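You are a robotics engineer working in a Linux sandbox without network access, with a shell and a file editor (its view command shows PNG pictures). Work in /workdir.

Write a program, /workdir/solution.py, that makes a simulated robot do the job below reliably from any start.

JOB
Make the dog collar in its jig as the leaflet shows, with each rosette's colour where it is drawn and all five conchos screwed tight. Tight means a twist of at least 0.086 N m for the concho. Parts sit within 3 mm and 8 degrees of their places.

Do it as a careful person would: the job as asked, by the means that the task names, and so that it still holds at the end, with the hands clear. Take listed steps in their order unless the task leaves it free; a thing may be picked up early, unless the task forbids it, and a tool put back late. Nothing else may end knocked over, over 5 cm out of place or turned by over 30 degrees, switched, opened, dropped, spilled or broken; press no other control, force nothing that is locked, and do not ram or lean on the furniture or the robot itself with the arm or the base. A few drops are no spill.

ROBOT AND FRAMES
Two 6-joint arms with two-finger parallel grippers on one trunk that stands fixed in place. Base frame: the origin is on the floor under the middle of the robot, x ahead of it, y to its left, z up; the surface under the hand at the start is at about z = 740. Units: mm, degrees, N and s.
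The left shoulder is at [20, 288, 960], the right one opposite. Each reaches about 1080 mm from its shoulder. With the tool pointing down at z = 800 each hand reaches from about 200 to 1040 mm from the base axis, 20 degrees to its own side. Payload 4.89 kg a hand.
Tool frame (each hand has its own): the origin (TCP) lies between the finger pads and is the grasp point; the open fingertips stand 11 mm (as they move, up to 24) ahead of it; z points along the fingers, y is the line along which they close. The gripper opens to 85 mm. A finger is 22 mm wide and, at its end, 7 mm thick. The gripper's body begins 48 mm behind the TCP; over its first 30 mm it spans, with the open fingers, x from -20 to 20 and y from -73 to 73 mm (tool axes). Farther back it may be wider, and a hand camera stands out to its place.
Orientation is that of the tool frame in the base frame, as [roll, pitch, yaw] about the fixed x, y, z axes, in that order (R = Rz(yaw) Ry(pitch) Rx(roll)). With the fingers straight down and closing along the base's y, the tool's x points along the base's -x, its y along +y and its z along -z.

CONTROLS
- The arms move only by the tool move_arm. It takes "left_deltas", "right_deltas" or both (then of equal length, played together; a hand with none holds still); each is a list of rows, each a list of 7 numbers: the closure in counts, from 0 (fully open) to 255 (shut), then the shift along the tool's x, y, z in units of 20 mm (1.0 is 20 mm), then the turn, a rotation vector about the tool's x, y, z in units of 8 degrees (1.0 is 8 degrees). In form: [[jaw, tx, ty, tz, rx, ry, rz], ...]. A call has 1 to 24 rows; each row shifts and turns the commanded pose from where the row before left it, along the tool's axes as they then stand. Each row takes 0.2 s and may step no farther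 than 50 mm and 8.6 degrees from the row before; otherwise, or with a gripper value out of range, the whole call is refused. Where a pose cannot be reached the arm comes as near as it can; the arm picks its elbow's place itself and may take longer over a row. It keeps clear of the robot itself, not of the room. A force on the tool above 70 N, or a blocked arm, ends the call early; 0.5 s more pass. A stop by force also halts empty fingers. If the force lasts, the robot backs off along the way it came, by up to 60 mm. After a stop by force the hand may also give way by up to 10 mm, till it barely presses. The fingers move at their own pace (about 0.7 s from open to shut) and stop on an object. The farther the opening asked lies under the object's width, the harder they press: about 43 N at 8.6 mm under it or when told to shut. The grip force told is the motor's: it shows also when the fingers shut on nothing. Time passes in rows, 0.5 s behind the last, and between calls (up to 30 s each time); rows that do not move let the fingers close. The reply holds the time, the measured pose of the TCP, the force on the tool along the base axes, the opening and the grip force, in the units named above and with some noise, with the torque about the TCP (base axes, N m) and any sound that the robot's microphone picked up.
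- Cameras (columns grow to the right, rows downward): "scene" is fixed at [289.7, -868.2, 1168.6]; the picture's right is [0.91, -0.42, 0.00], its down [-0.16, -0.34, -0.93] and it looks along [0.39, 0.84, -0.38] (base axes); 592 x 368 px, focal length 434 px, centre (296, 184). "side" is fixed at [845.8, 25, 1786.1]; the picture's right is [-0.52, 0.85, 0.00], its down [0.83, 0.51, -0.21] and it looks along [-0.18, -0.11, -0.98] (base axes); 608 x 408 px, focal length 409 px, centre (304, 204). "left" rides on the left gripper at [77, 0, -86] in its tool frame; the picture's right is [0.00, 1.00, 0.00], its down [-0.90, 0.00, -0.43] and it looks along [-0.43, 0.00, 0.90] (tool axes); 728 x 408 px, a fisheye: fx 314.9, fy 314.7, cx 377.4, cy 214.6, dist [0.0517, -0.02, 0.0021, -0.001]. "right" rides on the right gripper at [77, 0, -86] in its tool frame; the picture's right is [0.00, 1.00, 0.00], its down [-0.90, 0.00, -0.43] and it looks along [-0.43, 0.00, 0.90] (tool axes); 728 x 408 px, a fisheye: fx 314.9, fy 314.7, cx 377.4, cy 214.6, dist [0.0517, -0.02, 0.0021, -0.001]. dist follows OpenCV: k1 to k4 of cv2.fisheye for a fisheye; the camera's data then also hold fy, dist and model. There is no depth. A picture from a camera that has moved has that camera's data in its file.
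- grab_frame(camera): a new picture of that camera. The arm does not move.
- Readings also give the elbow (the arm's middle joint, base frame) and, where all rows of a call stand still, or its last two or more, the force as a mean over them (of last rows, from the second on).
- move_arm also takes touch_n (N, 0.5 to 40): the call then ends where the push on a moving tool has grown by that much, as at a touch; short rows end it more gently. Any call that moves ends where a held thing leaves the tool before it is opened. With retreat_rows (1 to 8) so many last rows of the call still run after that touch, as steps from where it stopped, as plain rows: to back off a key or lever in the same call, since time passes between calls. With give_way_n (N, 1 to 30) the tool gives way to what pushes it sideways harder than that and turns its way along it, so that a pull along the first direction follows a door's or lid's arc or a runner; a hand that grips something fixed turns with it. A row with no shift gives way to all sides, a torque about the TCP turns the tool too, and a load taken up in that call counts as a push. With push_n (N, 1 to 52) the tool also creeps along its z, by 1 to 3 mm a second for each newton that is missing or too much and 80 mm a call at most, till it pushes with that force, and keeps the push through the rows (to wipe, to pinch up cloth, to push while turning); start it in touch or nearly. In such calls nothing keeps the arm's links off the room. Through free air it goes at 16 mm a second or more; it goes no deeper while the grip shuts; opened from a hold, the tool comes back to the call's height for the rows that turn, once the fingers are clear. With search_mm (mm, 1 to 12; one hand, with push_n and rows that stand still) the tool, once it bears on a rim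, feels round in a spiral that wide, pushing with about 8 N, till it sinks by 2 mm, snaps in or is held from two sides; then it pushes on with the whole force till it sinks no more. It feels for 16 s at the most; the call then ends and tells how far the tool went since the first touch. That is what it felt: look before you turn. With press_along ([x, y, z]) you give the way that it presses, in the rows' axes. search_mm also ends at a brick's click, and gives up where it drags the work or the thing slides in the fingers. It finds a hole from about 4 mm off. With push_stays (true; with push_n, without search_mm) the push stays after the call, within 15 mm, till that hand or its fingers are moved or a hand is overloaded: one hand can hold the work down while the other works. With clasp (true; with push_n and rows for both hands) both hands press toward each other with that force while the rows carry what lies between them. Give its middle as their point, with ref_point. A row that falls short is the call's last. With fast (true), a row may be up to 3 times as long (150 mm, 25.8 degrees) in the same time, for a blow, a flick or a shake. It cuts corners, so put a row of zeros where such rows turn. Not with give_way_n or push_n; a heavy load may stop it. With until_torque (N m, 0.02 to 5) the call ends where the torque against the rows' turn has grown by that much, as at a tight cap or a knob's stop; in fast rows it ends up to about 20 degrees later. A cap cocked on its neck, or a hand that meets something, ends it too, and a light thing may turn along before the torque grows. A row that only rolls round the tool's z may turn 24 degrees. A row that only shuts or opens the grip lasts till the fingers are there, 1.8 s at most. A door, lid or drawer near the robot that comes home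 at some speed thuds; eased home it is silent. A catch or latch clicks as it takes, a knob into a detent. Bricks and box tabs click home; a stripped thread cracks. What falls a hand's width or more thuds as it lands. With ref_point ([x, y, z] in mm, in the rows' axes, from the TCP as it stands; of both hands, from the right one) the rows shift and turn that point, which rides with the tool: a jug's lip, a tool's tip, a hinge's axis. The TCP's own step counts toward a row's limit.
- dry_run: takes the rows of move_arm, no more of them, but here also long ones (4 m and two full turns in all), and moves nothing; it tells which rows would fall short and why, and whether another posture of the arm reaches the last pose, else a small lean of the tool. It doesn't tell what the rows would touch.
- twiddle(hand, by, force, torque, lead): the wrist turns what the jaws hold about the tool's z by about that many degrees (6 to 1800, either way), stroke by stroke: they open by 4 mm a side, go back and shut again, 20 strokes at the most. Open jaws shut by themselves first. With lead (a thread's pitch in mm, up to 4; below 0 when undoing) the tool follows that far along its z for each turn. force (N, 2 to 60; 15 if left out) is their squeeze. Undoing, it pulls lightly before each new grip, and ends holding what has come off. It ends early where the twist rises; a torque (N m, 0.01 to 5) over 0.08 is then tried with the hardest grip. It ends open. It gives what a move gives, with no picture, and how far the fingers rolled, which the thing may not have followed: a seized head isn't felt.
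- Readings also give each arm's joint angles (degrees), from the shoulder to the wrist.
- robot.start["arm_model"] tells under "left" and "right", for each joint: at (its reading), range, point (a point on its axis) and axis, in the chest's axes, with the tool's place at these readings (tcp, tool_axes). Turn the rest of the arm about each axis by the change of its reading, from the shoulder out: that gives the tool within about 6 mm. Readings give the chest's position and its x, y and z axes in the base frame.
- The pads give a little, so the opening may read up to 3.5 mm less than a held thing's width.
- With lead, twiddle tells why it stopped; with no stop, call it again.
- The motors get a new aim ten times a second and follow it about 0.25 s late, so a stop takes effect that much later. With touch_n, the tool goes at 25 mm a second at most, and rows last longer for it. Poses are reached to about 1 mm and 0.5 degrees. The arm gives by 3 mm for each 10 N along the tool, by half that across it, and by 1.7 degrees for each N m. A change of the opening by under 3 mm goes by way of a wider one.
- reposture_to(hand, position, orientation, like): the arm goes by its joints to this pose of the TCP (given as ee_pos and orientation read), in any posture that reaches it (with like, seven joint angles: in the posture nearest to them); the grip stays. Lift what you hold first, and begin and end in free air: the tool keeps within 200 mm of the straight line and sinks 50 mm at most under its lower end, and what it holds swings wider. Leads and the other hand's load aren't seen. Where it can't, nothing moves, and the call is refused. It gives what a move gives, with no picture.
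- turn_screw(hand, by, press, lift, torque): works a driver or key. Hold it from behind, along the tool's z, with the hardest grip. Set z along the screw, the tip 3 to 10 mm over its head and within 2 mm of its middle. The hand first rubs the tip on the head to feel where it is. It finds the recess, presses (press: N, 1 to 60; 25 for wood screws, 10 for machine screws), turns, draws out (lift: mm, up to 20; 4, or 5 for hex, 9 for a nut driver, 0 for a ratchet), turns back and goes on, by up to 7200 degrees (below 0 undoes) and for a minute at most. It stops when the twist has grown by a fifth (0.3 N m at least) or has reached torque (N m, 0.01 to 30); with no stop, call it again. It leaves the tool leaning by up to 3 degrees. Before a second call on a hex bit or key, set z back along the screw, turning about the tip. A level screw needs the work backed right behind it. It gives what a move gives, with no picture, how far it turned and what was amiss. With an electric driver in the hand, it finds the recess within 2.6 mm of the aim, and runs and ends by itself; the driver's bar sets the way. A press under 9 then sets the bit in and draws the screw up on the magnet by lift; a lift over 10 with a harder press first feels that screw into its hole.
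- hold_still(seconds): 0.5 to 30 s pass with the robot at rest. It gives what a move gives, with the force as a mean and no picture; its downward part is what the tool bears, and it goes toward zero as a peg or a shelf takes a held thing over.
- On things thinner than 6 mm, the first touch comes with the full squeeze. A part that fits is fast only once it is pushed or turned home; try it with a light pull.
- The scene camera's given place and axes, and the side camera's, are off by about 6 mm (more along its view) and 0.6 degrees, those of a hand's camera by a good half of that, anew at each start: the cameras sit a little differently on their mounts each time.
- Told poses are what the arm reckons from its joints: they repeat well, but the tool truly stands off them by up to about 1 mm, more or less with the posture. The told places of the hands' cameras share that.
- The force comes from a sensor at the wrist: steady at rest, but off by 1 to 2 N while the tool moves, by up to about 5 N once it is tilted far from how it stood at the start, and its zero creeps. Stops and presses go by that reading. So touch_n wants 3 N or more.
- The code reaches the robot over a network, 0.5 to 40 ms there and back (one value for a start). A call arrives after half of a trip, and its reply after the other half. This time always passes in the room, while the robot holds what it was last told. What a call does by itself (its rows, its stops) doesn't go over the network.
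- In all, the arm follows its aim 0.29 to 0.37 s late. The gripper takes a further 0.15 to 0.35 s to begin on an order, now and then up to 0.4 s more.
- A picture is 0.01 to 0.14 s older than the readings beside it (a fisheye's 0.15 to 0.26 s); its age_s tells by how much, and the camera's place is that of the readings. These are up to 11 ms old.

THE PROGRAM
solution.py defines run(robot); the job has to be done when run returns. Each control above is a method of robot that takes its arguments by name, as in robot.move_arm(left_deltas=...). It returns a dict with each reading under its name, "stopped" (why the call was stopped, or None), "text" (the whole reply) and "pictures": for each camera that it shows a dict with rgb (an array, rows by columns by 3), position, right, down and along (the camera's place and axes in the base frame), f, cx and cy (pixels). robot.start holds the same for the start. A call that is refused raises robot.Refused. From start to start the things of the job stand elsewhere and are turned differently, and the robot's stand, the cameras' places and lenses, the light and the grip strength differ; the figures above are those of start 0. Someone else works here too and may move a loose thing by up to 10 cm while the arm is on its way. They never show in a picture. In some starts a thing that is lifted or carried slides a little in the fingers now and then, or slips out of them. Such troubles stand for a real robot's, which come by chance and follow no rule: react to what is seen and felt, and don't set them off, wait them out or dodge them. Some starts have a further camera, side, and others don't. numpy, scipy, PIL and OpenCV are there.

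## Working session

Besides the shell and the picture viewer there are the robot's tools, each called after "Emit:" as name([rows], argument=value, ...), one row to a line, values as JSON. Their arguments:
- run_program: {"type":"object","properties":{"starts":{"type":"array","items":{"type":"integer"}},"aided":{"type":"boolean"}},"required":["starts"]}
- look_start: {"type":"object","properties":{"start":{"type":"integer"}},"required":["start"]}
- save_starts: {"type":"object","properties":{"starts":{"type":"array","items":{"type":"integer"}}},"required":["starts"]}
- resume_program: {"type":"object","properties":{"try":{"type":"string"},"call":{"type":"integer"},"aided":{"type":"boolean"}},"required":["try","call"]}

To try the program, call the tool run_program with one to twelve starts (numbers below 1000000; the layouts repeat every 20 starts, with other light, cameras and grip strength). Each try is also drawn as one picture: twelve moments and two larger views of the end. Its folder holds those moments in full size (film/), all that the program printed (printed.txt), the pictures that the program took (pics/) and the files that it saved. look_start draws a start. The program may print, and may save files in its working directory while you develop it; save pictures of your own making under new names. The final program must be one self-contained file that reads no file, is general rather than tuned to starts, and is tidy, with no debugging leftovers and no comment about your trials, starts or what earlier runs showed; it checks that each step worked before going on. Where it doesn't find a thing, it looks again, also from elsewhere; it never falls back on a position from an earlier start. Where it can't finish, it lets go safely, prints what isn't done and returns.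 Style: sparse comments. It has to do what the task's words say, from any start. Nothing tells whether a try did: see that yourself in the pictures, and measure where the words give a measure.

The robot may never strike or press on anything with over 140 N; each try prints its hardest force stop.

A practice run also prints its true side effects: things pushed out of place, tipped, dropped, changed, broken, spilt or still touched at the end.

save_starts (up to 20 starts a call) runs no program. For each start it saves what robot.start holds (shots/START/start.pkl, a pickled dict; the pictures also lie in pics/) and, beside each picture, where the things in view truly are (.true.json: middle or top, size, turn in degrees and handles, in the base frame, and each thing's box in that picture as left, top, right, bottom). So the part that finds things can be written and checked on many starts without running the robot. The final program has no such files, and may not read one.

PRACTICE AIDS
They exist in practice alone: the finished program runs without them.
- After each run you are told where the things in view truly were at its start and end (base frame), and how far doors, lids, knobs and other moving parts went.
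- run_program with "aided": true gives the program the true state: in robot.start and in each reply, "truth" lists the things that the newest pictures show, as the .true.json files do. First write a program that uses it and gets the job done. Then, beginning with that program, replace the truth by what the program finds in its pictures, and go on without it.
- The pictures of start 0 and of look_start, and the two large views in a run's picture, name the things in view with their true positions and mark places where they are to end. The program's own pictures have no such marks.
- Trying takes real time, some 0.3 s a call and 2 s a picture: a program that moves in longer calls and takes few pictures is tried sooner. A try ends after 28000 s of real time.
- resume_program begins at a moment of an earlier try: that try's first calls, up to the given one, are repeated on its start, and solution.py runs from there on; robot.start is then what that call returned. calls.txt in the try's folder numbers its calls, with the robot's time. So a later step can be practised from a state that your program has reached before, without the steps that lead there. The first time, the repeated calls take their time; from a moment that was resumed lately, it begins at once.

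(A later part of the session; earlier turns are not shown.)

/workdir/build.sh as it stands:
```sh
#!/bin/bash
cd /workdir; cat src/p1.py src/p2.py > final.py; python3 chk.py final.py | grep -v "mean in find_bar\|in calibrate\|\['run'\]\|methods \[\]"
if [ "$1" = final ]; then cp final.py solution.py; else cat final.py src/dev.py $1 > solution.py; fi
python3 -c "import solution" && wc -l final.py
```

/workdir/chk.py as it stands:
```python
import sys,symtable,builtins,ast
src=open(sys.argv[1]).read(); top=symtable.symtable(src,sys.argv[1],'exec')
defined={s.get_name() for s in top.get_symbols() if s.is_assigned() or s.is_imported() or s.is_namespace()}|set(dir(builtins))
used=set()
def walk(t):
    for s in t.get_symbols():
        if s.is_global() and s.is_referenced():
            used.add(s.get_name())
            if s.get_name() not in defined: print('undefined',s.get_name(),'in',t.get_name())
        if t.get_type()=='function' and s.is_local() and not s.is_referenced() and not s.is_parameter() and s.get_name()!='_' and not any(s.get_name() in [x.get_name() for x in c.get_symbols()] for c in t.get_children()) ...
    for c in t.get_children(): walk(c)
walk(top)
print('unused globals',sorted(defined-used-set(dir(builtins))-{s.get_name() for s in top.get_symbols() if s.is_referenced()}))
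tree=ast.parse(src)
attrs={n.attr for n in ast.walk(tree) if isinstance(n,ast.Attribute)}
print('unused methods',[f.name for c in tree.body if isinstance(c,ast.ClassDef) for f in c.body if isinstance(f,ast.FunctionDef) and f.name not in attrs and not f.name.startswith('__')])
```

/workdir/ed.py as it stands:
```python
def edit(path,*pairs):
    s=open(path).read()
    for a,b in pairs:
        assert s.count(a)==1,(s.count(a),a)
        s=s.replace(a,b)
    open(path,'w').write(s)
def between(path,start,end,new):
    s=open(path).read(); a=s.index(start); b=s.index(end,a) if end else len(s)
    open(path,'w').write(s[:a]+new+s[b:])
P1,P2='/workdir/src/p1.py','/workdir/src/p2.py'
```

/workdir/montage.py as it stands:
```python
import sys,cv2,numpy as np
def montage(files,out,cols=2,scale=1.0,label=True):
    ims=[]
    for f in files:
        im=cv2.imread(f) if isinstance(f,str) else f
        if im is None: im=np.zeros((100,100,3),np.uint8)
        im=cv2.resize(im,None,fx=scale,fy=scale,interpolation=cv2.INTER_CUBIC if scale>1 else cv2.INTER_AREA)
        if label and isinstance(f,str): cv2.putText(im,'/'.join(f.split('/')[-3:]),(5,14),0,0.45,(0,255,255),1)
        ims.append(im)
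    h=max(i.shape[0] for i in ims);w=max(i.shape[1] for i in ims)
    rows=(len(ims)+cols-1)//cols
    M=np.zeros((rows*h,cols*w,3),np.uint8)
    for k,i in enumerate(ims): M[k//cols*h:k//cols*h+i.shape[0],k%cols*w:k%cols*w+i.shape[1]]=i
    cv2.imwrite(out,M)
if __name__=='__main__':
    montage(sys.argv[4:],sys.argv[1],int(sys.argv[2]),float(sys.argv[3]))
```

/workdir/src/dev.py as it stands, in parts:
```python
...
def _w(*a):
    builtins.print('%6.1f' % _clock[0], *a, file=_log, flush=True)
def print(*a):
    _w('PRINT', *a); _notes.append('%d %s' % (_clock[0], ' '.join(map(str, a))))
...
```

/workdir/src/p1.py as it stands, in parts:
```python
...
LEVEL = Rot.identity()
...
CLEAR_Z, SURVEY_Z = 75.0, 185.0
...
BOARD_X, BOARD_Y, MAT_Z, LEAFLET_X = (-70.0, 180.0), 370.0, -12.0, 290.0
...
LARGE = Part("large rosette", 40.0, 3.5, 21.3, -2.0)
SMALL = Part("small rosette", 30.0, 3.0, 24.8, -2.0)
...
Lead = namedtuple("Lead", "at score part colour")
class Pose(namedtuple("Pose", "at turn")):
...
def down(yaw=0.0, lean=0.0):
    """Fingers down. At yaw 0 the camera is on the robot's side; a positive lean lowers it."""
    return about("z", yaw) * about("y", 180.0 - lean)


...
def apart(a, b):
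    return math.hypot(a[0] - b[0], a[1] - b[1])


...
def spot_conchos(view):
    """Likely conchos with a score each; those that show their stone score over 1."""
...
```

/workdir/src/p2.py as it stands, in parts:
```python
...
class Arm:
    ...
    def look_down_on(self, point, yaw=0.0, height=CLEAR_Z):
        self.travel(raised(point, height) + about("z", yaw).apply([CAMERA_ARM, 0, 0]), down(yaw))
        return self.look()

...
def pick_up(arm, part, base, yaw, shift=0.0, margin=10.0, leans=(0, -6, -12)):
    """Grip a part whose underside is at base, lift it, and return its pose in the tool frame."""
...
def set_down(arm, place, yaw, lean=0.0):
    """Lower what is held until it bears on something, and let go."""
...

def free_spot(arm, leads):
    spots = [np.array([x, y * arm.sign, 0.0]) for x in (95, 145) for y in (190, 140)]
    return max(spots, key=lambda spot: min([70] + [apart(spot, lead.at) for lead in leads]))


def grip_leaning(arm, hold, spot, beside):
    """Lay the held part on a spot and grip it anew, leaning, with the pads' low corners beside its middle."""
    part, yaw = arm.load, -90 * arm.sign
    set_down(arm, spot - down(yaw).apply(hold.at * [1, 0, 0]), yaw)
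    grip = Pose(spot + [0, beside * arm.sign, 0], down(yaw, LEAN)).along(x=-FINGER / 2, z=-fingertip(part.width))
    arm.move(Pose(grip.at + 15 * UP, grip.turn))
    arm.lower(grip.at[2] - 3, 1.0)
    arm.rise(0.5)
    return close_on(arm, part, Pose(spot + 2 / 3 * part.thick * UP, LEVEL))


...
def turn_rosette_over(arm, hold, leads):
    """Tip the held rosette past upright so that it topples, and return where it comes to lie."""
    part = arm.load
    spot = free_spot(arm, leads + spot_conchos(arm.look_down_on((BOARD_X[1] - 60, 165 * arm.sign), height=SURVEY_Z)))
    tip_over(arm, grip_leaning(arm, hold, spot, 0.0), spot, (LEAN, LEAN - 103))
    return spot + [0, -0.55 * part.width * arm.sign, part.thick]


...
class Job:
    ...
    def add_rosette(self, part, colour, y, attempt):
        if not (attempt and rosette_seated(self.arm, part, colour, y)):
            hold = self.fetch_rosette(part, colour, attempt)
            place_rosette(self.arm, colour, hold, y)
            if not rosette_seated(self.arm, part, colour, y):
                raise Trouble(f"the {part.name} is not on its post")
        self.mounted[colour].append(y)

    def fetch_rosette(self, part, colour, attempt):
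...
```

```bash
cd /workdir && cat src/p1.py
```

```text
"""Assemble the concho dog collar in its jig, with the two hand cameras and touch.

Places are in mm in the bench frame, which each arm measures for itself: the origin is on
the board under the middle post, x points away from the robot, y runs along the posts.
"""
import math
from collections import namedtuple
from contextlib import suppress
from itertools import cycle

import cv2
import numpy as np
from scipy.optimize import least_squares
from scipy.spatial.transform import Rotation as Rot

UP = np.array([0.0, 0.0, 1.0])
LEVEL = Rot.identity()
TABLE, AHEAD = 740.0, 535.0
CAMERA_ARM, FINGER, LEAN = 77.0, 22.0, 35.0
CLEAR_Z, SURVEY_Z = 75.0, 185.0

# The board, the jig and the parts.
BOARD_X, BOARD_Y, MAT_Z, LEAFLET_X = (-70.0, 180.0), 370.0, -12.0, 290.0
JIG_X, JIG_Y, JIG_Z = 27.5, 215.0, 16.0
POSTS, POST_TOP = (-112.0, -56.0, 0.0, 56.0, 112.0), 33.2
PEG_Z, REST_Z, HOLE_Z = 9.0, 10.0, 13.0
REST_X, REST_Y, GAPS = (65.0, 165.0), 78.0, (-140.0, -28.0, 28.0, 140.0)
STONE_Z, RIM_Z, THREAD_Z = 8.6, 3.0, 30.4
STROKE, SEATING_TURN, TIGHT = 115.0, 800.0, 0.086
HUES = {"cream": -56, "teal": 181, "red": -4, "orange": -40, "green": 207}

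# seat: the underside's height in the collar; grip: the fingertips' height over the underside;
# rest: a strip's x on its rests; backdrop: an x where its holes stand out against what is below.
Part = namedtuple("Part", "name width thick seat grip length rest backdrop", defaults=[None] * 3)
FACE = Part("face strap", 28.0, 3.5, 15.8, -2.5, 290.0, 85.0, 45.0)
INLAY = Part("inlay strip", 15.0, 2.0, 19.3, -2.5, 276.0, 145.0, 22.0)
LARGE = Part("large rosette", 40.0, 3.5, 21.3, -2.0)
SMALL = Part("small rosette", 30.0, 3.0, 24.8, -2.0)
CONCHO = Part("concho", 22.0, 9.5, 27.8, 1.5)

# The leaflet's colours, post by post.
PATTERN = {LARGE: ("cream", "teal", "cream", "teal", "cream"),
           SMALL: ("teal", "red", "red", "red", "teal")}

# Where a camera looks down from to survey its half of the bench.
PEG_STATIONS = ((-35, 295),)
NEAR_STATIONS = ((-92, 90), (-92, 330), (118, 330), (118, 90))
FAR_STATIONS = ((-170, 160), (-170, 430), (10, 430), (150, 430), (150, 190), (10, 190), (10, 20))

Spot = namedtuple("Spot", "at width contrast spread")
Lead = namedtuple("Lead", "at score part colour")


class Pose(namedtuple("Pose", "at turn")):
    def __mul__(self, other):
        return Pose(self.at + self.turn.apply(other.at), self.turn * other.turn)

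    def inv(self):
        return Pose(-self.turn.inv().apply(self.at), self.turn.inv())

    def along(self, x=0.0, y=0.0, z=0.0):
        return Pose(self.at + self.turn.apply([x, y, z]), self.turn)


class Trouble(Exception):
    """A step did not work out."""


def about(axis, degrees):
    return Rot.from_euler(axis, degrees, degrees=True)


def down(yaw=0.0, lean=0.0):
    """Fingers down. At yaw 0 the camera is on the robot's side; a positive lean lowers it."""
    return about("z", yaw) * about("y", 180.0 - lean)


def heading(turn):
    x, y, _ = turn.apply([0, 1, 0])
    return math.degrees(math.atan2(-x, y))


def tilt(turn):
    return math.degrees(math.acos(np.clip(turn.apply(UP)[2], -1, 1)))


def wrap(angle, period):
    return (angle + period / 2) % period - period / 2


def downhill(turn):
    """The direction in which a tilted part's face slopes down."""
    x, y, _ = turn.apply(UP)
    return math.degrees(math.atan2(y, x))


def apart(a, b):
    return math.hypot(a[0] - b[0], a[1] - b[1])


def raised(point, z):
    return np.array([point[0], point[1], z], float)


def fingertip(opening):
    """How far the fingertips stand ahead of the TCP."""
    return 24.0 + 57.15 * (math.sqrt(1 - (opening / 114.3 - 0.1028) ** 2) - 0.9947)


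def on_board(points, margin=0.0):
    x, y = points[..., 0], points[..., 1]
    return (x > BOARD_X[0] - margin) & (x < BOARD_X[1] + margin) & (abs(y) < BOARD_Y + margin)


def on_jig(points, margin=0.0):
    return (abs(points[..., 0]) < JIG_X + margin) & (abs(points[..., 1]) < JIG_Y + margin)


def ground(point):
    return JIG_Z if on_jig(point) else 0.0 if on_board(point) else MAT_Z


def between_rests(point):
    return REST_X[0] < point[0] < REST_X[1] and abs(point[1]) < REST_Y


def span(half, step):
    return np.arange(-round(half / step), round(half / step) + 1) * step


def circle(count):
    angles = np.arange(count) * 2 * np.pi / count
    return np.column_stack([np.cos(angles), np.sin(angles), np.zeros(count)])


# ---------------------------------------------------------------- pictures

def camera_axes(picture):
    return Rot.from_matrix(np.column_stack([picture[k] for k in ("right", "down", "along")]))


class Patch:
    """What a view shows at a grid of points: log lightness and, as a complex number, colour."""

    def __init__(self, view, points):
        self.points = points
        pixels = view.pixels(points).astype(np.float32)
        rgb = cv2.remap(view.rgb, pixels, None, cv2.INTER_CUBIC).clip(0, 255)
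        logs = np.log(rgb + 10)
        self.light, self.red = logs.mean(-1), rgb[..., 0]
        unclipped = ((5.56 - self.light) / 0.08).clip(0, 1)
        self.chroma = logs[..., 0] - logs[..., 1] + 1j * (logs[..., 2] - logs[..., 1]) - unclipped * view.grey
        framed = ((pixels > 2) & (pixels < np.array(view.rgb.shape[1::-1]) - 3)).all(-1)
        lit = np.linalg.norm((pixels - view.middle) / view.focal, axis=-1) < 1.13
        self.seen = framed & lit & ~view.hidden(points)

    def within(self, reach):
        rows, columns = self.seen.shape
        return np.linalg.norm(self.points - self.points[rows // 2, columns // 2], axis=-1) <= reach

    def tint(self, colour):
        """How strongly a colour shows. Strong light bleaches cream, in the end to white."""
        turned = self.chroma * np.exp(-1j * math.radians(HUES[colour]))
        tint = (turned.real - 2 * abs(turned.imag)).clip(0)
        if colour == "cream":
            unbleached = tint * np.interp(self.red, (180, 230), (1, 3)) + np.interp(self.red, (238, 250), (0, 0.3))
            tint = np.maximum(tint, unbleached.clip(0, 0.3))
        return tint.astype(np.float32)

    def shows(self, colour):
        return self.tint(colour) > 0.12

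    def paint(self, colour):
        """Tint on a linear scale, where blur does not shift an edge."""
        return self.tint(colour) * np.exp(self.light)

    def layers(self):
        shine = np.exp(self.light)
        return [shine, shine * self.chroma.real, shine * self.chroma.imag]

    def blackness(self):
        return (-self.light - abs(self.chroma)).astype(np.float32)

    def between_rails(self):
        """Low on narrow bright lines, such as the sides of the jig."""
        return -cv2.morphologyEx(self.light, cv2.MORPH_TOPHAT, np.ones((11, 11), np.uint8))


class View:
    """A fisheye picture together with the pose of the hand that took it."""

    def __init__(self, picture, arm):
        self.rgb = cv2.GaussianBlur(picture["rgb"].astype(np.float32), (0, 0), 0.6)
        self.focal = np.array([picture["f"], picture["fy"]])
        self.middle = np.array([picture["cx"], picture["cy"]])
        self.dist = [*picture["dist"][::-1], 1.0]
        self.tool, self.opening = arm.pose, arm.opening
        self.told = Pose(arm.pose.at, arm.bench.turn.inv() * camera_axes(picture))
        self.place(arm.mount)
        self.grey = arm.grey
        board = self.plan([np.mean(BOARD_X), 0, 0], (120, 360), 6)
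        bare = board.seen & ~on_jig(board.points, 15) & (abs(board.chroma) < 0.3)
        if bare.sum() > 50:
            self.grey += complex(np.median(board.chroma.real[bare]), np.median(board.chroma.imag[bare]))

    def place(self, mount):
        """Set the camera by its offset from the TCP and the error of its told axes."""
        self.eye, turn = self.told * Pose(mount[:3], Rot.from_rotvec(mount[3:], degrees=True))
        self.axes = turn.as_matrix()

    def pixels(self, points):
        local = (points - self.eye) @ self.axes
        radial = np.hypot(local[..., 0], local[..., 1]) + 1e-9
        angle = np.arctan2(radial, local[..., 2]).clip(0, 1.7)
        scale = angle * np.polyval(self.dist, angle ** 2) / radial
        return local[..., :2] * scale[..., None] * self.focal + self.middle

    def hidden(self, points):
        """Whether the gripper stands between the camera and the points."""
        axes = self.tool.turn.as_matrix()
        eye = (self.eye - self.tool.at) @ axes
        rays = (points - self.eye) @ axes
        hidden = np.zeros(points.shape[:-1], bool)
        for face in (12.0, -12.0):
            share = (face - eye[0]) / np.minimum(rays[..., 0], -1e-6)
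            y, z = abs(eye[1] + share * rays[..., 1]), eye[2] + share * rays[..., 2]
            beside = y - self.opening / 2
            finger = (beside > -0.5) & (z < fingertip(self.opening) + 3) & ((beside < 22) | (z < -15))
            hidden |= (share < 1) & (finger | (z < -45))
        return hidden

    def plan(self, centre, half, step, turn=LEVEL):
        """A rectified patch round a point; rows run along x, columns along y."""
        half_x, half_y = np.broadcast_to(half, 2)
        ex, ey, _ = turn.as_matrix().T
        return Patch(self, centre + span(half_x, step)[:, None, None] * ex
                     + span(half_y, step)[:, None] * ey)

    def onto(self, points, centre, normal=UP):
        """Slide points along their lines of sight onto a plane."""
        rays = points - self.eye
        return self.eye + rays * (((centre - self.eye) @ normal) / (rays @ normal))[..., None]


def ring_mean(image, step, inner, outer, sector=None):
    x, y = np.meshgrid(span(outer, step), span(outer, step))
    kernel = (np.hypot(x, y) >= inner) & (np.hypot(x, y) <= outer)
    if sector is not None:
        kernel &= abs(wrap(np.degrees(np.arctan2(y, x)) - sector, 360)) <= 22.5
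    kernel = kernel.astype(np.float32) / kernel.sum()
    return cv2.filter2D(image.astype(np.float32), -1, kernel, borderType=cv2.BORDER_REPLICATE)


def peak(patch, score, allowed=True):
    index = np.unravel_index(np.where(allowed, score, -np.inf).argmax(), score.shape)
    return patch.points[index], float(score[index])


def peaks(patch, score, least, gap):
    found = []
    score = np.where(patch.seen, score, -np.inf)
    while score.max() > least:
        found.append(peak(patch, score))
        score[np.linalg.norm(patch.points - found[-1][0], axis=-1) < gap] = -np.inf
    return found


def find_spot(view, guess, radius, layers, search, turn=LEVEL):
    """The round patch near a guess that differs most from its surround, or None."""
    step = radius / 12
    patch = view.plan(guess, search + 2 * radius, step, turn)
    image = np.dstack(layers(patch))
    around, squares = (np.atleast_3d(ring_mean(a, step, 1.3 * radius, 1.8 * radius)) for a in (image, image ** 2))
    change = np.atleast_3d(ring_mean(image, step, 0, 0.8 * radius)) - around
    score = np.linalg.norm(change, axis=-1) - 1.5 * np.sqrt((squares - around ** 2).sum(-1).clip(0))
    at, _ = peak(patch, score, patch.within(search))
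    for _ in range(3):
        patch = view.plan(at, 2 * radius, step, turn)
        image = np.dstack(layers(patch))
        reach = np.linalg.norm(patch.points - at, axis=-1) / radius
        outside = np.median(image[abs(reach - 1.55) < 0.25], axis=0)
        change = np.median(image[reach < 0.6], axis=0) - outside
        if not change.any() or patch.seen[reach < 1].mean() < 0.9:
            return None
        share = (image - outside) @ change / (change @ change)
        weight = (3 * share - 1).clip(0, 1) * (reach < 1.5)
        at = np.tensordot(weight, patch.points, 2) / weight.sum()
    if (share[abs(reach - 1.65) < 0.2] > 0.6).mean() > 0.1:
        return None
    spread = np.cov(patch.points.reshape(-1, 3).T, aweights=weight.ravel())
    return Spot(at, 2 * step * math.sqrt(weight.sum() / np.pi), change, spread)


def crossing(views, points):
    """The point nearest to the lines of sight through the points, and by how much they miss it."""
    rays = [(p - v.eye) / np.linalg.norm(p - v.eye) for v, p in zip(views, points)]
    across = [np.eye(3) - np.outer(ray, ray) for ray in rays]
    at = np.linalg.solve(sum(across), sum(m @ v.eye for m, v in zip(across, views)))
    return at, max(np.linalg.norm(m @ (at - v.eye)) for m, v in zip(across, views))


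def steepest(profiles, places):
    """Where each profile falls fastest, and how fast."""
    slopes = -np.gradient(cv2.GaussianBlur(profiles.astype(np.float32), (9, 1), 1.5), axis=1)
    best = slopes.argmax(1)
    return places[best], slopes[np.arange(len(best)), best]


# ---------------------------------------------------------------- strips and posts

def leather(part):
    return (lambda patch: patch.paint("orange") / 120) if part is FACE else Patch.blackness


def find_bar(view, centre, search, feature, width, length, least):
    """The best straight bar of a feature whose middle is near a point, or None."""
    step, best = 2.0, (least, None)
    patch = view.plan(centre, search + length / 2, step)
    image, seen = feature(patch), patch.seen.astype(np.float32)
    middle = (len(image) - 1) / 2
    near = patch.within(search)
    side, piece = round((width / 2 + 5) / step), round(length / 6 / step)
    for yaw in range(-90, 90, 2):
        warp = cv2.getRotationMatrix2D((middle, middle), -yaw, 1)
        turned, clear = (cv2.warpAffine(a, warp, image.shape) for a in (image, seen))
        core, flank = cv2.blur(turned, (1, round(0.3 * width / step) * 2 + 1)), cv2.blur(turned, (3, 3))
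        edge = (core - np.maximum(np.roll(flank, side, 0), np.roll(flank, -side, 0))).clip(0, 4 * least)
        edge[cv2.blur(clear, (3, 2 * side + 1)) < 0.9] = 0
        mean = cv2.blur(edge, (piece, 1))
        pieces = np.sort([np.roll(mean, round(k * piece), 1) for k in np.arange(-2.5, 3)], axis=0)
        score = cv2.blur(edge, (round(length / 2 / step) * 2 + 1, 3)) * (pieces[1] > least) * near
        row, column = np.unravel_index(score.argmax(), score.shape)
        if score[row, column] > best[0]:
            turn = about("z", yaw)
            at = centre + turn.apply([(row - middle) * step, (column - middle) * step, 0])
            best = (score[row, column], Pose(at, turn))
    return best[1]


def fit_strip(view, part, pose):
    """Fit a strip's edges and ends; its apparent length gives its height. None if it is not there."""
    at, turn = pose
    stations, sides = np.linspace(-0.42, 0.42, 15) * part.length, np.array([[1], [-1]])
    for reach in (22.0, 5.0):
        across, along = span(part.width / 2 + 6, 0.25), span(part.length / 2 + reach, 0.25)
        image = leather(part)(view.plan(at, (across[-1], along[-1]), 0.25, turn))
        profiles = np.array([image[:, abs(along - s) < 5].mean(1) for s in stations])
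        outer = across > part.width / 2 - 6
        edges, falls = np.stack([steepest(profiles[:, ::side][:, outer], across[outer]) for side in (1, -1)], 1)
        plus, minus = np.median(edges, axis=1)
        line = least_squares(lambda p: (np.polyval(p[:2], stations) + sides * (p[2] - edges)).ravel(),
                             [0, (plus - minus) / 2, (plus + minus) / 2], loss="cauchy", f_scale=0.3)
        spine = image[abs(across - line.x[1]) < 0.3 * part.width].mean(0)
        outer = along > part.length / 2 - reach
        ends, _ = steepest(np.array([spine[outer], spine[::-1][outer]]), along[outer])
        at = at + turn.apply([line.x[1], (ends[0] - ends[1]) / 2, 0])
        turn = turn * about("z", -math.degrees(line.x[0]))
        at = view.eye + (at - view.eye) * part.length / ends.sum()
    straight = ((abs(line.fun.reshape(2, -1)) < 0.7) & (falls > 0.012)).mean(1)
    fits = straight.mean() > 0.6 and straight.min() > 0.3 and 0.7 < 2 * line.x[2] / part.width < 1.2
    return Pose(at, turn) if fits else None


def find_hole(view, guess, search, turn=LEVEL):
    spot = find_spot(view, guess, 2.8, Patch.layers, search, turn)
    round_hole = spot and 4 < spot.width < 7 and np.trace(spot.spread) < 0.15 * spot.width ** 2
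    return spot.at if round_hole and np.linalg.norm(spot.contrast) > 6 else None


def fit_held_strip(view, pose):
    """The pose of a strip in the hand, from its holes. The fingers leave it free to slide and pitch."""
    holes = {y: find_hole(view, pose.along(y=y).at, 14, pose.turn) for y in POSTS}
    holes = {y: at for y, at in holes.items() if at is not None and abs(at[0] - pose.along(y=y).at[0]) < 2}
    if not holes:
        return None
    seen, layout = np.array(list(holes.values())), np.outer(list(holes), [0, 1, 0])
    trust = (seen - view.eye)[:, 2] ** 2 / ((seen - view.eye) ** 2).sum(1)

    def moved(p):
        return pose * Pose([0, p[0], p[1]], about("x", p[2]))

    def misfit(p, stiffness):
        at, turn = moved(p)
        gaps = (view.onto(seen, at, turn.apply(UP)) - at - turn.apply(layout)) @ turn.apply([0, 1, 0])
        return np.r_[gaps * trust, stiffness * p * [0.1, 1, 1]]

    fit = least_squares(misfit, np.zeros(3), args=(3.0,))
    if abs(fit.fun).max() > 0.7:
        fit = least_squares(misfit, fit.x, args=(0.03,))
    return moved(fit.x) if abs(fit.fun).max() < 1 and abs(fit.x[1]) < 4 else None


def find_post(view, guess, search):
    """The top of a post that is seen from above, by its concentric edges, or None."""
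    step = 0.1
    patch = view.plan(guess, search + 5, step)
    layers = np.dstack([patch.light, 0.6 * patch.chroma.real, 0.6 * patch.chroma.imag])
    detail = cv2.GaussianBlur(layers, (0, 0), 2) - cv2.GaussianBlur(layers, (0, 0), 15)
    rows, columns = np.gradient(detail, step, axis=(0, 1))
    energy = (rows ** 2 + columns ** 2).sum(-1)
    edges, busy = ((rows + 1j * columns) ** 2).sum(-1) / (energy + 0.04), energy / (energy + 0.04)
    around = span(3.6, step)[:, None] + 1j * span(3.6, step)
    rings = np.interp(abs(around), (0.8, 1.6, 2.4, 3.6), (0, 1, 1, 0)) * np.exp(2j * np.angle(around))
    rings /= abs(rings).sum()
    score = cv2.filter2D(edges.real, -1, rings.real) + cv2.filter2D(edges.imag, -1, rings.imag)
    score += (ring_mean(busy, step, 0, 2.8) - ring_mean(busy, step, 3.8, 5)) / 2
    at, score = peak(patch, score, patch.within(search))
    return at if score > 0.33 else None


def find_post_row(view, jig):
    """The middle of the five posts, near that of the jig."""
    patch = view.plan(raised(jig.at, POST_TOP), (14, 190), 0.5, jig.turn)
    shine = np.exp(patch.light)
    score = ring_mean(shine, 0.5, 0, 1.7) - ring_mean(shine, 0.5, 2.3, 3.0)
    widened = cv2.dilate(score, np.ones((7, 17), np.uint8))
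    comb = np.sort([np.roll(widened, round(y / 0.5), 1) for y in POSTS], axis=0)
    return peak(patch, comb[0] + comb[1] + score / 10, abs(span(190, 0.5)) < 70)[0]


# ---------------------------------------------------------------- rosettes

def spot_rosettes(view):
    patch = view.plan(raised(view.eye, REST_Z) + [60, 0, 0], (170, 240), 1.0)
    leads = []
    for part, colours in PATTERN.items():
        for colour in sorted(set(colours)):
            inner, outer, beyond = (ring_mean(patch.shows(colour), 1, a * part.width, b * part.width)
                                    for a, b in ((0.15, 0.3), (0.3, 0.43), (0.6, 0.7)))
            found = peaks(patch, np.minimum(inner, outer) - 1.5 * beyond, 0.4, part.width)
            leads += [Lead(at, score, part, colour) for at, score in found if at[0] < BOARD_X[1] + 70]
    return leads


def fit_rosette(views, part, colour, pose, stiffness=0.0):
    """Fit a rosette's scalloped outline; the result has a petal on its x axis. None if it is not there."""
    spokes, radius = circle(96), 0.474 * part.width
    at, turn = pose
    for reach in (7.0, 3.5, 2.5):
        radii, edges = radius + span(reach, 0.15), []
        for view in views:
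            patch = Patch(view, at + turn.apply(spokes)[:, None] * radii[:, None])
            found, _ = steepest(patch.paint(colour), radii)
            beyond, tint = radii - found[:, None], patch.tint(colour)
            inner = (tint * (beyond < -0.5)).sum(1) / (beyond < -0.5).sum(1).clip(1)
            outer = (tint * (beyond > 0.5)).sum(1) / (beyond > 0.5).sum(1).clip(1)
            good = (inner > 0.12) & (outer < 0.6 * inner) & (patch.seen | (abs(beyond) > 1)).all(1)
            edges.append((at + turn.apply(spokes) * found[:, None])[good])
        if min(map(len, edges)) < 25:
            return None

        def moved(p):
            return Pose(pose.at + p[:3], pose.turn * about("xy", p[3:5]))

        def misfit(p):
            centre, axes = moved(p)
            gaps = [stiffness * p[2:3], (0.02 + stiffness / 3) * p[3:5], 2 * p[7:]]
            for view, points in zip(views, edges):
                flat = axes.inv().apply(view.onto(points, centre, axes.apply(UP)) - centre)
                sight = axes.inv().apply(centre - view.eye)
                angle, reached = np.arctan2(flat[:, 1], flat[:, 0]), np.hypot(flat[:, 0], flat[:, 1])
                wall = 0.2 * part.thick * abs(flat @ sight / reached / sight[2])
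                scallops = p[5] * np.cos(12 * angle) + p[6] * np.sin(12 * angle)
                gaps.append(reached - radius - p[7] - wall - scallops)
            return np.concatenate(gaps)

        fit = least_squares(misfit, np.zeros(8), loss="soft_l1", f_scale=0.3)
        at, turn = moved(fit.x)
    if (abs(fit.fun) < 0.8).mean() < 0.7 or math.hypot(*fit.x[5:7]) < 0.008 * part.width:
        return None
    return Pose(at, turn * about("z", math.degrees(math.atan2(fit.x[6], fit.x[5])) / 12))


def shows_rosette(view, part, colour, pose):
    rings = circle(24)[:, None] * np.array([0.22, 0.29, 0.36])[:, None] * part.width
    return Patch(view, pose.at + rings @ pose.turn.as_matrix().T).shows(colour).mean() > 0.85


def shows_grooves(views, part, rosette):
    """Whether a rosette lies face up: the grooves between its petals shade it, while its back is plain."""
    angles = np.arange(96) * 2 * np.pi / 96
    waves = np.array([np.cos(12 * angles), np.sin(12 * angles) * np.cos(angles), np.sin(12 * angles) * np.sin(angles)])
    rings = rosette.turn.apply(circle(96))[:, None] * np.linspace(0.24, 0.36, 7)[:, None] * part.width
    shades = [Patch(view, rosette.along(z=part.thick / 2).at + rings).light.mean(1) for view in views]
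    return np.linalg.norm(shades @ waves.T) / 48 > 0.007


def locate_rosette(views, part, colour, lead):
    """Fit a rosette that may lie higher than thought, or lean on something."""
    for turn in [LEVEL] + [about("yz", (35, yaw)) for yaw in range(0, 360, 60)]:
        for z in (REST_Z, JIG_Z + 8, ground(lead)):
            rosette = fit_rosette(views, part, colour, Pose(raised(lead, z), turn))
            rosette = rosette and fit_rosette(views, part, colour, rosette)
            if rosette and any(shows_rosette(view, part, colour, rosette) for view in views):
                return rosette
    return None


def rosette_on(view, part, colour, post):
    """Whether a rosette lies round a post, by its outline or its colour; glare may hide either."""
    top = Pose(raised(post, part.seat + part.thick), LEVEL)
    outline = fit_rosette([view], part, colour, top.along(z=-part.thick / 2), 3.0)
    return bool(outline and apart(outline.at, post) < 2.5) or shows_rosette(view, part, colour, top)


# ---------------------------------------------------------------- conchos

def find_stone(view, guess, search):
    spot = find_spot(view, guess, 4.3, lambda patch: [patch.tint("teal")], search)
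    return spot if spot and 3 < spot.width < 11.5 and spot.contrast[0] > 0.1 else None


def rim_score(patch, step):
    """How well a grey disc of a concho's size stands out at each point."""
    layers = (patch.light, 2 * patch.chroma.real, 2 * patch.chroma.imag)
    gradients = [np.gradient(cv2.GaussianBlur(a.astype(np.float32), (0, 0), 0.5 / step), step) for a in layers]
    sectors = []
    for sector in range(0, 360, 45):
        sin, cos = math.sin(math.radians(sector)), math.cos(math.radians(sector))
        edge = np.sqrt(sum((sin * rows + cos * columns) ** 2 for rows, columns in gradients))
        sectors.append(ring_mean(edge, step, 10.0, 11.5, sector) - ring_mean(edge, step, 14.0, 16.0, sector))
    colourful = ring_mean(abs(patch.chroma), step, 6, 9)
    return np.sort(sectors, axis=0)[1:5].mean(0) * ((0.2 - colourful) / 0.1).clip(0, 1)


def spot_strays(view):
    """Small things on the mat, as far as the camera sees."""
    patch = view.plan(raised(view.eye, MAT_Z + CONCHO.thick / 2) + [120, 0, 0], (260, 360), 2.0)
    green = patch.tint("green") * patch.seen
    around = np.min([ring_mean(green, 2.0, 18, 26, sector) for sector in range(0, 360, 45)], axis=0)
    return peaks(patch, (around - ring_mean(green, 2.0, 0, 7)) / (around + 0.05), 0.55, 20)


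def spot_conchos(view):
    """Likely conchos with a score each; those that show their stone score over 1."""
    patch = view.plan(raised(view.eye, 0) + [55, 0, 0], (135, 190), 0.75)
    teal = patch.tint("teal")
    stones = ring_mean(teal, 0.75, 0, 3) - 2 * ring_mean(teal, 0.75, 7, 11)
    found = [(at, 1 + score) for at, score in peaks(patch, stones, 0.08, 15)]
    found += [(at, score) for at, score in peaks(patch, rim_score(patch, 0.75), 0.03, 15)
              if all(apart(at, stone) > 15 for stone, _ in found)]
    leads = [Lead(raised(at, MAT_Z + STONE_Z), score / 10, CONCHO, "silver") for at, score in spot_strays(view)]
    for at, score in found:
        around = Patch(view, at + circle(32)[:, None] * np.array([16.0, 20.0, 24.0])[:, None])
        floor = (around.tint("green") > 0.1) | on_board(around.points, 8)
        metal = Patch(view, at + circle(24)[:, None] * np.array([6.5, 8.0, 9.5])[:, None])
        at = view.onto(at, raised(at, ground(at) + STONE_Z))
        rosette = on_jig(at, 10) and np.percentile(abs(metal.chroma), 75) > 0.25
        if floor.mean() > 0.6 and around.seen.mean() > 0.7 and not rosette:
            leads.append(Lead(at, score, CONCHO, "silver"))
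    return leads


def facing(views, stones):
    """How a concho is turned, from how foreshortened its stone looks in the views."""
    def misfit(turn):
        normal, total = turn.apply(UP), 0.0
        for view, stone in zip(views, stones):
            ray = stone.at - view.eye
            flatten = np.eye(3) - np.outer(ray / ray[2], UP)
            shape = flatten @ (np.eye(3) - 0.93 * np.outer(normal, normal)) @ flatten.T
            gap = np.linalg.norm(shape / np.trace(shape) - stone.spread / np.trace(stone.spread))
            total += math.sqrt(gap + 0.05) + 0.002 * stone.width * normal @ ray / np.linalg.norm(ray)
        return total

    return min((about("yz", (lean, yaw)) for lean in range(0, 91, 10) for yaw in range(-180, 180, 5)), key=misfit)


def fit_concho(views, guess):
    """A concho's middle and turn, from a view from above and slanting ones. None if there is none."""
    floor = ground(guess)
    patch = views[0].plan(raised(guess, floor + RIM_Z), 30, 0.3)
    rim, score = peak(patch, rim_score(patch, 0.3), patch.within(14))
    sights = [(view, stone) for view in views if (stone := find_stone(view, guess, 14))]
    if len(sights) >= 2:
        views, stones = zip(*sights)
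        at, miss = crossing(views, [stone.at for stone in stones])
        if miss < 2.5 and at[2] > floor + 3:
            turn = facing(views, stones)
            if score > 0.06 and apart(at, rim) < (3 if tilt(turn) < 25 else 1.5):
                at, turn = raised(rim, at[2]), LEVEL
            return Pose(at, turn if tilt(turn) > 25 else LEVEL).along(z=CONCHO.thick / 2 - STONE_Z)
    if score < 0.1:
        return None
    upright = any(apart(view.onto(stone.at, raised(rim, floor + STONE_Z)), rim) < 2.5 for view, stone in sights)
    return Pose(raised(rim, floor + CONCHO.thick / 2), LEVEL if upright else about("x", 180))


def free_grips(view, at, floor, width, yaws, shifts):
    """Each yaw with its best shift along the tool's x, those with most room for the fingers first."""
    step, radius = 0.5, width / 2
    patch = view.plan(raised(at, floor + 6), radius + 28, step)
    outside = ~patch.within(radius + 2) & ~on_jig(patch.points) & patch.seen
    coloured = (abs(patch.chroma) > 0.2) & (patch.tint("green") < 0.05)
    things = (coloured | (patch.light > np.median(patch.light) + 0.4)) & outside
    things = cv2.morphologyEx(things.astype(np.uint8), cv2.MORPH_OPEN, np.ones((5, 5), np.uint8)) > 0
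    things |= (on_board(patch.points) & (floor < -4)) | (on_jig(patch.points) & (floor < JIG_Z - 4))
    for y in POSTS:
        things |= np.hypot(patch.points[..., 0], patch.points[..., 1] - y) < CONCHO.width / 2
    room = step * (cv2.distanceTransform((~things).astype(np.uint8), cv2.DIST_L2, 5).clip(0, 10)
                   - cv2.distanceTransform(things.astype(np.uint8), cv2.DIST_L2, 5).clip(0, 20))
    fingers = np.array([[x, sign * (radius + y), 0] for x in span(11, 2.75) for y in (1, 6, 11) for sign in (-1, 1)])

    def merit(grip):
        cells = down(grip[0]).apply(fingers + [grip[1], 0, 0]) / step + len(room) // 2
        cells = cells.round().astype(int)
        return room[cells[:, 0], cells[:, 1]].min() - 0.35 * abs(grip[1]) - abs(grip[0]) / 100

    return sorted((max(((yaw, shift) for shift in shifts), key=merit) for yaw in yaws), key=merit, reverse=True)
```

```bash
cd /workdir && cat src/dev.py lv.sh rh.py; nproc
```

```text
# ======== dev wrapper
import sys, pickle, builtins, traceback, functools
np.set_printoptions(precision=1, suppress=True, linewidth=200)
_log = None; _rec = []; _clock = [0.0]; _notes = []
def _w(*a):
    builtins.print('%6.1f' % _clock[0], *a, file=_log, flush=True)
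def print(*a):
    _w('PRINT', *a); _notes.append('%d %s' % (_clock[0], ' '.join(map(str, a))))
def _s(x):
    if isinstance(x, Pose):
        t = x.turn if x.turn.apply(UP)[2] > -0.2 else x.turn * down().inv()
        return 'P(%s h%.2f t%.1f)' % (np.round(np.array(x.at, float), 2).tolist(), heading(t), tilt(t))
    if isinstance(x, Part): return x.name
    if isinstance(x, Spot): return 'Spot(%s w%.1f)' % (x.at, x.width)
    if isinstance(x, View): return 'V%d' % x.n
    if isinstance(x, Arm): return x.side
    if isinstance(x, Lead): return 'L(%s %.2f %s)' % (x.at[:2].round().tolist(), x.score, x.part.name[0] + x.colour[0])
    if isinstance(x, (list, tuple)): return '[' + ' '.join(map(_s, x[:14])) + ']'
    if isinstance(x, float): return '%.2f' % x
    if isinstance(x, Rot): return 'R'
    if callable(x) or isinstance(x, Job): return '.'
    return str(x)
def _trace(f, name=None, pre=False):
    @functools.wraps(f)
    def g(*a, **k):
        if pre: _w('>', name or f.__name__, _s(a))
        r = f(*a, **k)
        _w(name or f.__name__, _s(a), '->', _s(r)); return r
    return g
for _n in 'find_bar fit_strip fit_held_strip find_post find_post_row locate_rosette rosette_seated pick_rosette put_aside return_strip fit_concho measure_posts pick_up thread tighten concho_on_post right_concho place_concho shows_grooves turn_rosette_over'.split():
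    globals()[_n] = _trace(globals()[_n])
for _n in 'measure add_strip add_rosette add_concho'.split():
    setattr(Job, _n, _trace(getattr(Job, _n), pre=True))
def _after(cls, n, fn):
    f = getattr(cls, n) if cls else globals()[n]
    def g(*a, **k):
        r = f(*a, **k); fn(r, *a, **k); return r
    setattr(cls, n, g) if cls else globals().__setitem__(n, g)
def _look(v, arm):
    v.n = len(_rec)
    _rec.append(dict(side=arm.side, bench=(arm.bench.at, arm.bench.turn.as_quat()), pose=(arm.pose.at, arm.pose.turn.as_quat()), opening=arm.opening, mount=arm.mount, grey=arm.grey, t=_clock[0], pic=_pic[0], by=[f.name for f in traceback.extract_stack()[-6:-2]]))
_after(Arm, 'look', _look)
_after(Job, 'survey', lambda r, j, *a: _w('leads', _s(j.leads)))
_after(Arm, 'lower', lambda r, a, z, *b, **k: _w('  lower', r, '%.1f' % z, _s(a.pose), a.opening))
_after(Arm, 'settle', lambda r, a, p, *b: _w('  settle', a.pose.at - p.at, '%.2f' % (heading(a.pose.turn) - heading(p.turn))))
_after(Arm, 'feel_for_hole', lambda r, a: (_w('  SEARCH', _s(a.pose)), _notes.append('%d search' % _clock[0])))
_after(Arm, 'roll', lambda r, a, d, *b, **k: (k or d == 5) and _w('  roll', r, '%.0f' % heading(a.pose.turn), a.twist, a.opening))
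_after(None, 'calibrate', lambda r, a: _w('mount', np.round(a.mount, 2).tolist(), _s(a.bench)))
_after(None, 'close_on', lambda r, a, *b: _w('  closed', a.opening))
_pic = [None]; _known = {}
def _truth(T):
    out = []
    for t in (T['things'] if isinstance(T, dict) else T):
        if 'centre' not in t: continue
        c = np.array(t['centre']); old = _known.setdefault(t['name'], [])
        k = min(range(len(old)), key=lambda i: np.linalg.norm(old[i][0] - c), default=None)
        if k is not None and np.linalg.norm(old[k][0] - c) < 9:
            o = old[k]
            if np.linalg.norm(o[0] - c) < 1.5 and (abs(o[1] - t.get('yaw', 0)) < 3 or t['name'] == 'concho') and abs(o[2] - t.get('tilt', 0)) < 3: continue
            del old[k]
        old.append((c, t.get('yaw', 0), t.get('tilt', 0)))
        out.append('%s%s y%d t%d' % (t['name'][:5], (c - _org[0]).round().astype(int).tolist(), t.get('yaw', 0), t.get('tilt', 0)))
    if out: _w('TRUTH', ' '.join(out).replace(', ', ','))
_org = [np.zeros(3)]
class _Spy:
    def __init__(s, r): s.r = r; s.start = r.start; s.Refused = r.Refused; s.n = 0
    def __getattr__(s, name):
        def g(**k):
            r = getattr(s.r, name)(**k); s.n += 1
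            _clock[0] = r.get('clock', _clock[0])
            if name == 'grab_frame':
                p = dict(r['pictures'][k['camera']]); p['rgb'] = cv2.imencode('.jpg', p['rgb'], [cv2.IMWRITE_JPEG_QUALITY, 97, cv2.IMWRITE_JPEG_SAMPLING_FACTOR, cv2.IMWRITE_JPEG_SAMPLING_FACTOR_444])[1]; _pic[0] = p
            if r.get('truth') and name == 'grab_frame': _truth(r['truth'])
            extra = [l[:230] for l in r.get('text', '').split('\n') if not l.startswith(('left', 'right', 'chest', 'clock')) and 'as much as was asked' not in l and 'torque grew' not in l]
            if extra and name != 'grab_frame': _w('    TEXT', s.n, extra)
            if name == 'move_arm' and 'left the tool' in str(r['stopped']):
                side = 'left' if 'left_deltas' in k else 'right'
                _w('SLIP', len(k[side + '_deltas']), np.array(r[side + '_ee_pos']) - _org[0], r[side + '_opening'], [f.name for f in traceback.extract_stack()[-9:-1] if f.name != 'g'])
            return r
        return g
_run = run
def run(robot):
    global _log
    _log = open('log.txt', 'w')
    T = robot.start.get('truth') or []
    for t in (T['things'] if isinstance(T, dict) else T):
        if t['name'] == 'face strap': _org[0] = np.array(t['centre']) - [85, 0, 12]
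    try:
        spy = _Spy(robot); _faults(spy); _run(spy)
    except Exception:
        _notes.append(traceback.format_exc()[-700:]); _w(traceback.format_exc())
    pickle.dump(_rec, open('rec.pkl', 'wb'))
    builtins.print(' | '.join(_notes)[-900:])
def _faults(spy): pass
_fr = fit_rosette
def fit_rosette(views, part, colour, pose, stiffness=0.0):
    r = _fr(views, part, colour, pose, stiffness)
    if stiffness: _w('fit_rosette', _s([views, part, colour, pose, stiffness]), '->', _s(r))
    return r
_after(Arm, 'drag', lambda r, a, s: _w('  DRAG', s, _s(a.pose)))
_after(Arm, 'reaches', lambda r, a, p: r or _w('  NOREACH', _s(p)))
#!/bin/bash
# run from to [grep-pattern]
awk -v a=$2 -v b=$3 '$1>=a && $1<=b' runs/$1/log.txt | grep -E "${4:-.}" | sed -E 's/\[V/V/; s/\] ->/ ->/; s/  +/ /g; s/ h-?0.00 t0.0//g; s/ rosette//g; s/(\.[0-9])[0-9]/\1/g' | cut -c1-${5:-190}
import sys; sys.path.insert(0,'src')
import pickle,functools,numpy as np,cv2
from p1 import *
from montage import montage
from th import M,pic,stat
np.set_printoptions(precision=2,suppress=True,linewidth=200)
@functools.lru_cache(2)
def R(run): return pickle.load(open(f'runs/{run}/rec.pkl','rb'))
class FA: pass
def V(run,n):
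    e=R(run)[n]; a=FA()
    a.bench=Pose(e['bench'][0],Rot.from_quat(e['bench'][1])); a.pose=Pose(e['pose'][0],Rot.from_quat(e['pose'][1]))
    a.opening=e['opening']; a.mount=e['mount']; a.grey=e['grey']
    p=dict(e['pic']); p['rgb']=cv2.imdecode(p['rgb'],1)
    v=View(p,a); v.e=e; v.n=n; v.arm=a
    return v
2
```

```bash
cd /workdir && cat > /tmp/e.py <<'EOF'
from ed import *
edit(P2,
('''def free_spot(arm, leads):
    spots = [np.array([x, y * arm.sign, 0.0]) for x in (95, 145) for y in (190, 140)]
    return max(spots, key=lambda spot: min([70] + [apart(spot, lead.at) for lead in leads]))


def grip_leaning(arm, hold, spot, beside):
    """Lay the held part on a spot and grip it anew, leaning, with the pads' low corners beside its middle."""
    part, yaw = arm.load, -90 * arm.sign
    set_down(arm, spot - down(yaw).apply(hold.at * [1, 0, 0]), yaw)
''','''def free_spot(arm, leads):
    spots = [np.array([x, y * arm.sign, 0.0]) for x in (95, 145) for y in (190, 140)]
    return max(spots, key=lambda spot: min([70] + [apart(spot, lead.at) for lead in leads if lead.score > 0.06]))


def lay_on(arm, hold, spot, yaw):
    set_down(arm, spot - down(yaw).apply(hold.at * [1, 0, 0]), yaw)


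def grip_leaning(arm, hold, spot, beside):
    """Lay the held part on a spot and grip it anew, leaning, with the pads' low corners beside its middle."""
    part, yaw = arm.load, -90 * arm.sign
    lay_on(arm, hold, spot, yaw)
'''),
('''    part = arm.load
    spot = free_spot(arm, leads + spot_conchos(arm.look_down_on((BOARD_X[1] - 60, 165 * arm.sign), height=SURVEY_Z)))
''','''    part, yaw = arm.load, -90 * arm.sign
    spot = free_spot(arm, leads + spot_conchos(arm.look_down_on((BOARD_X[1] - 60, 165 * arm.sign), height=SURVEY_Z)))
    # A leaning grip holds only across the rosette's least width.
    for twist in (15, -30):
        if arm.opening > 0.95 * part.width:
            lay_on(arm, hold, spot, yaw + twist)
            hold = pick_up(arm, part, Pose(spot, LEVEL), yaw)
'''))
EOF
python3 /tmp/e.py
cat > f_body.py <<'EOF'
def _faults(spy):
    _work = Job.work
    def flips(job, part, colour, attempt):
        if not attempt:
            hold = job.fetch_rosette(part, colour, 0); arm = job.arm
            _w('OPENING', arm.opening)
            lead = turn_rosette_over(arm, hold, job.leads)
            job.leads = [l for l in job.leads if (l.part, l.colour) != (part, colour)] + [Lead(lead, 1.0, part, colour)]
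        hold = job.fetch_rosette(part, colour, attempt)
        print('fetched', part.name, colour, attempt)
        set_down(job.arm, np.array([110., 35 * job.arm.sign * (1 if part is LARGE else 6), 0]) if 0 else np.array([-50., (150 if part is LARGE else 90) * job.arm.sign, 0]), 0)
        job.leads = []
    def work(self):
        k = int(abs(spy.start['left_ee_pos'][0]) * 10) % 2
        self.steps = self.steps[:2] + [('flip', lambda *a: flips(self, *a), *pc) for pc in (((LARGE, 'cream'), (SMALL, 'red')), ((SMALL, 'teal'), (LARGE, 'teal')))[k]]
        _work(self)
    Job.work = work
EOF
./build.sh f_body.py
```

```text
unused local profiles in fit_strip
unused local widened in find_post_row
unused local rings in shows_grooves
1339 final.py
```

```bash
cd /workdir && cat > f_body.py <<'EOF'
def _faults(spy):
    _work = Job.work
    def flips(job, part, colour, y, attempt):
        if not attempt:
            hold = job.fetch_rosette(part, colour, 0); arm = job.arm
            _w('OPENING', arm.opening)
            lead = turn_rosette_over(arm, hold, job.leads)
            job.leads = [l for l in job.leads if (l.part, l.colour) != (part, colour)] + [Lead(lead, 1.0, part, colour)]
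        job.add_rosette(part, colour, y, attempt)
    def work(self):
        k = int(abs(spy.start['left_ee_pos'][0]) * 10) % 2
        self.steps = self.steps[:4] + [('flip', lambda *a: flips(self, *a), *pc) for pc in (((LARGE, 'cream', -112.), (SMALL, 'teal', -112.)), ((LARGE, 'teal', 56.), (SMALL, 'red', 56.)))[k]]
        _work(self)
    Job.work = work
EOF
./build.sh f_body.py
```

```text
unused local profiles in fit_strip
unused local widened in find_post_row
unused local rings in shows_grooves
1339 final.py
```

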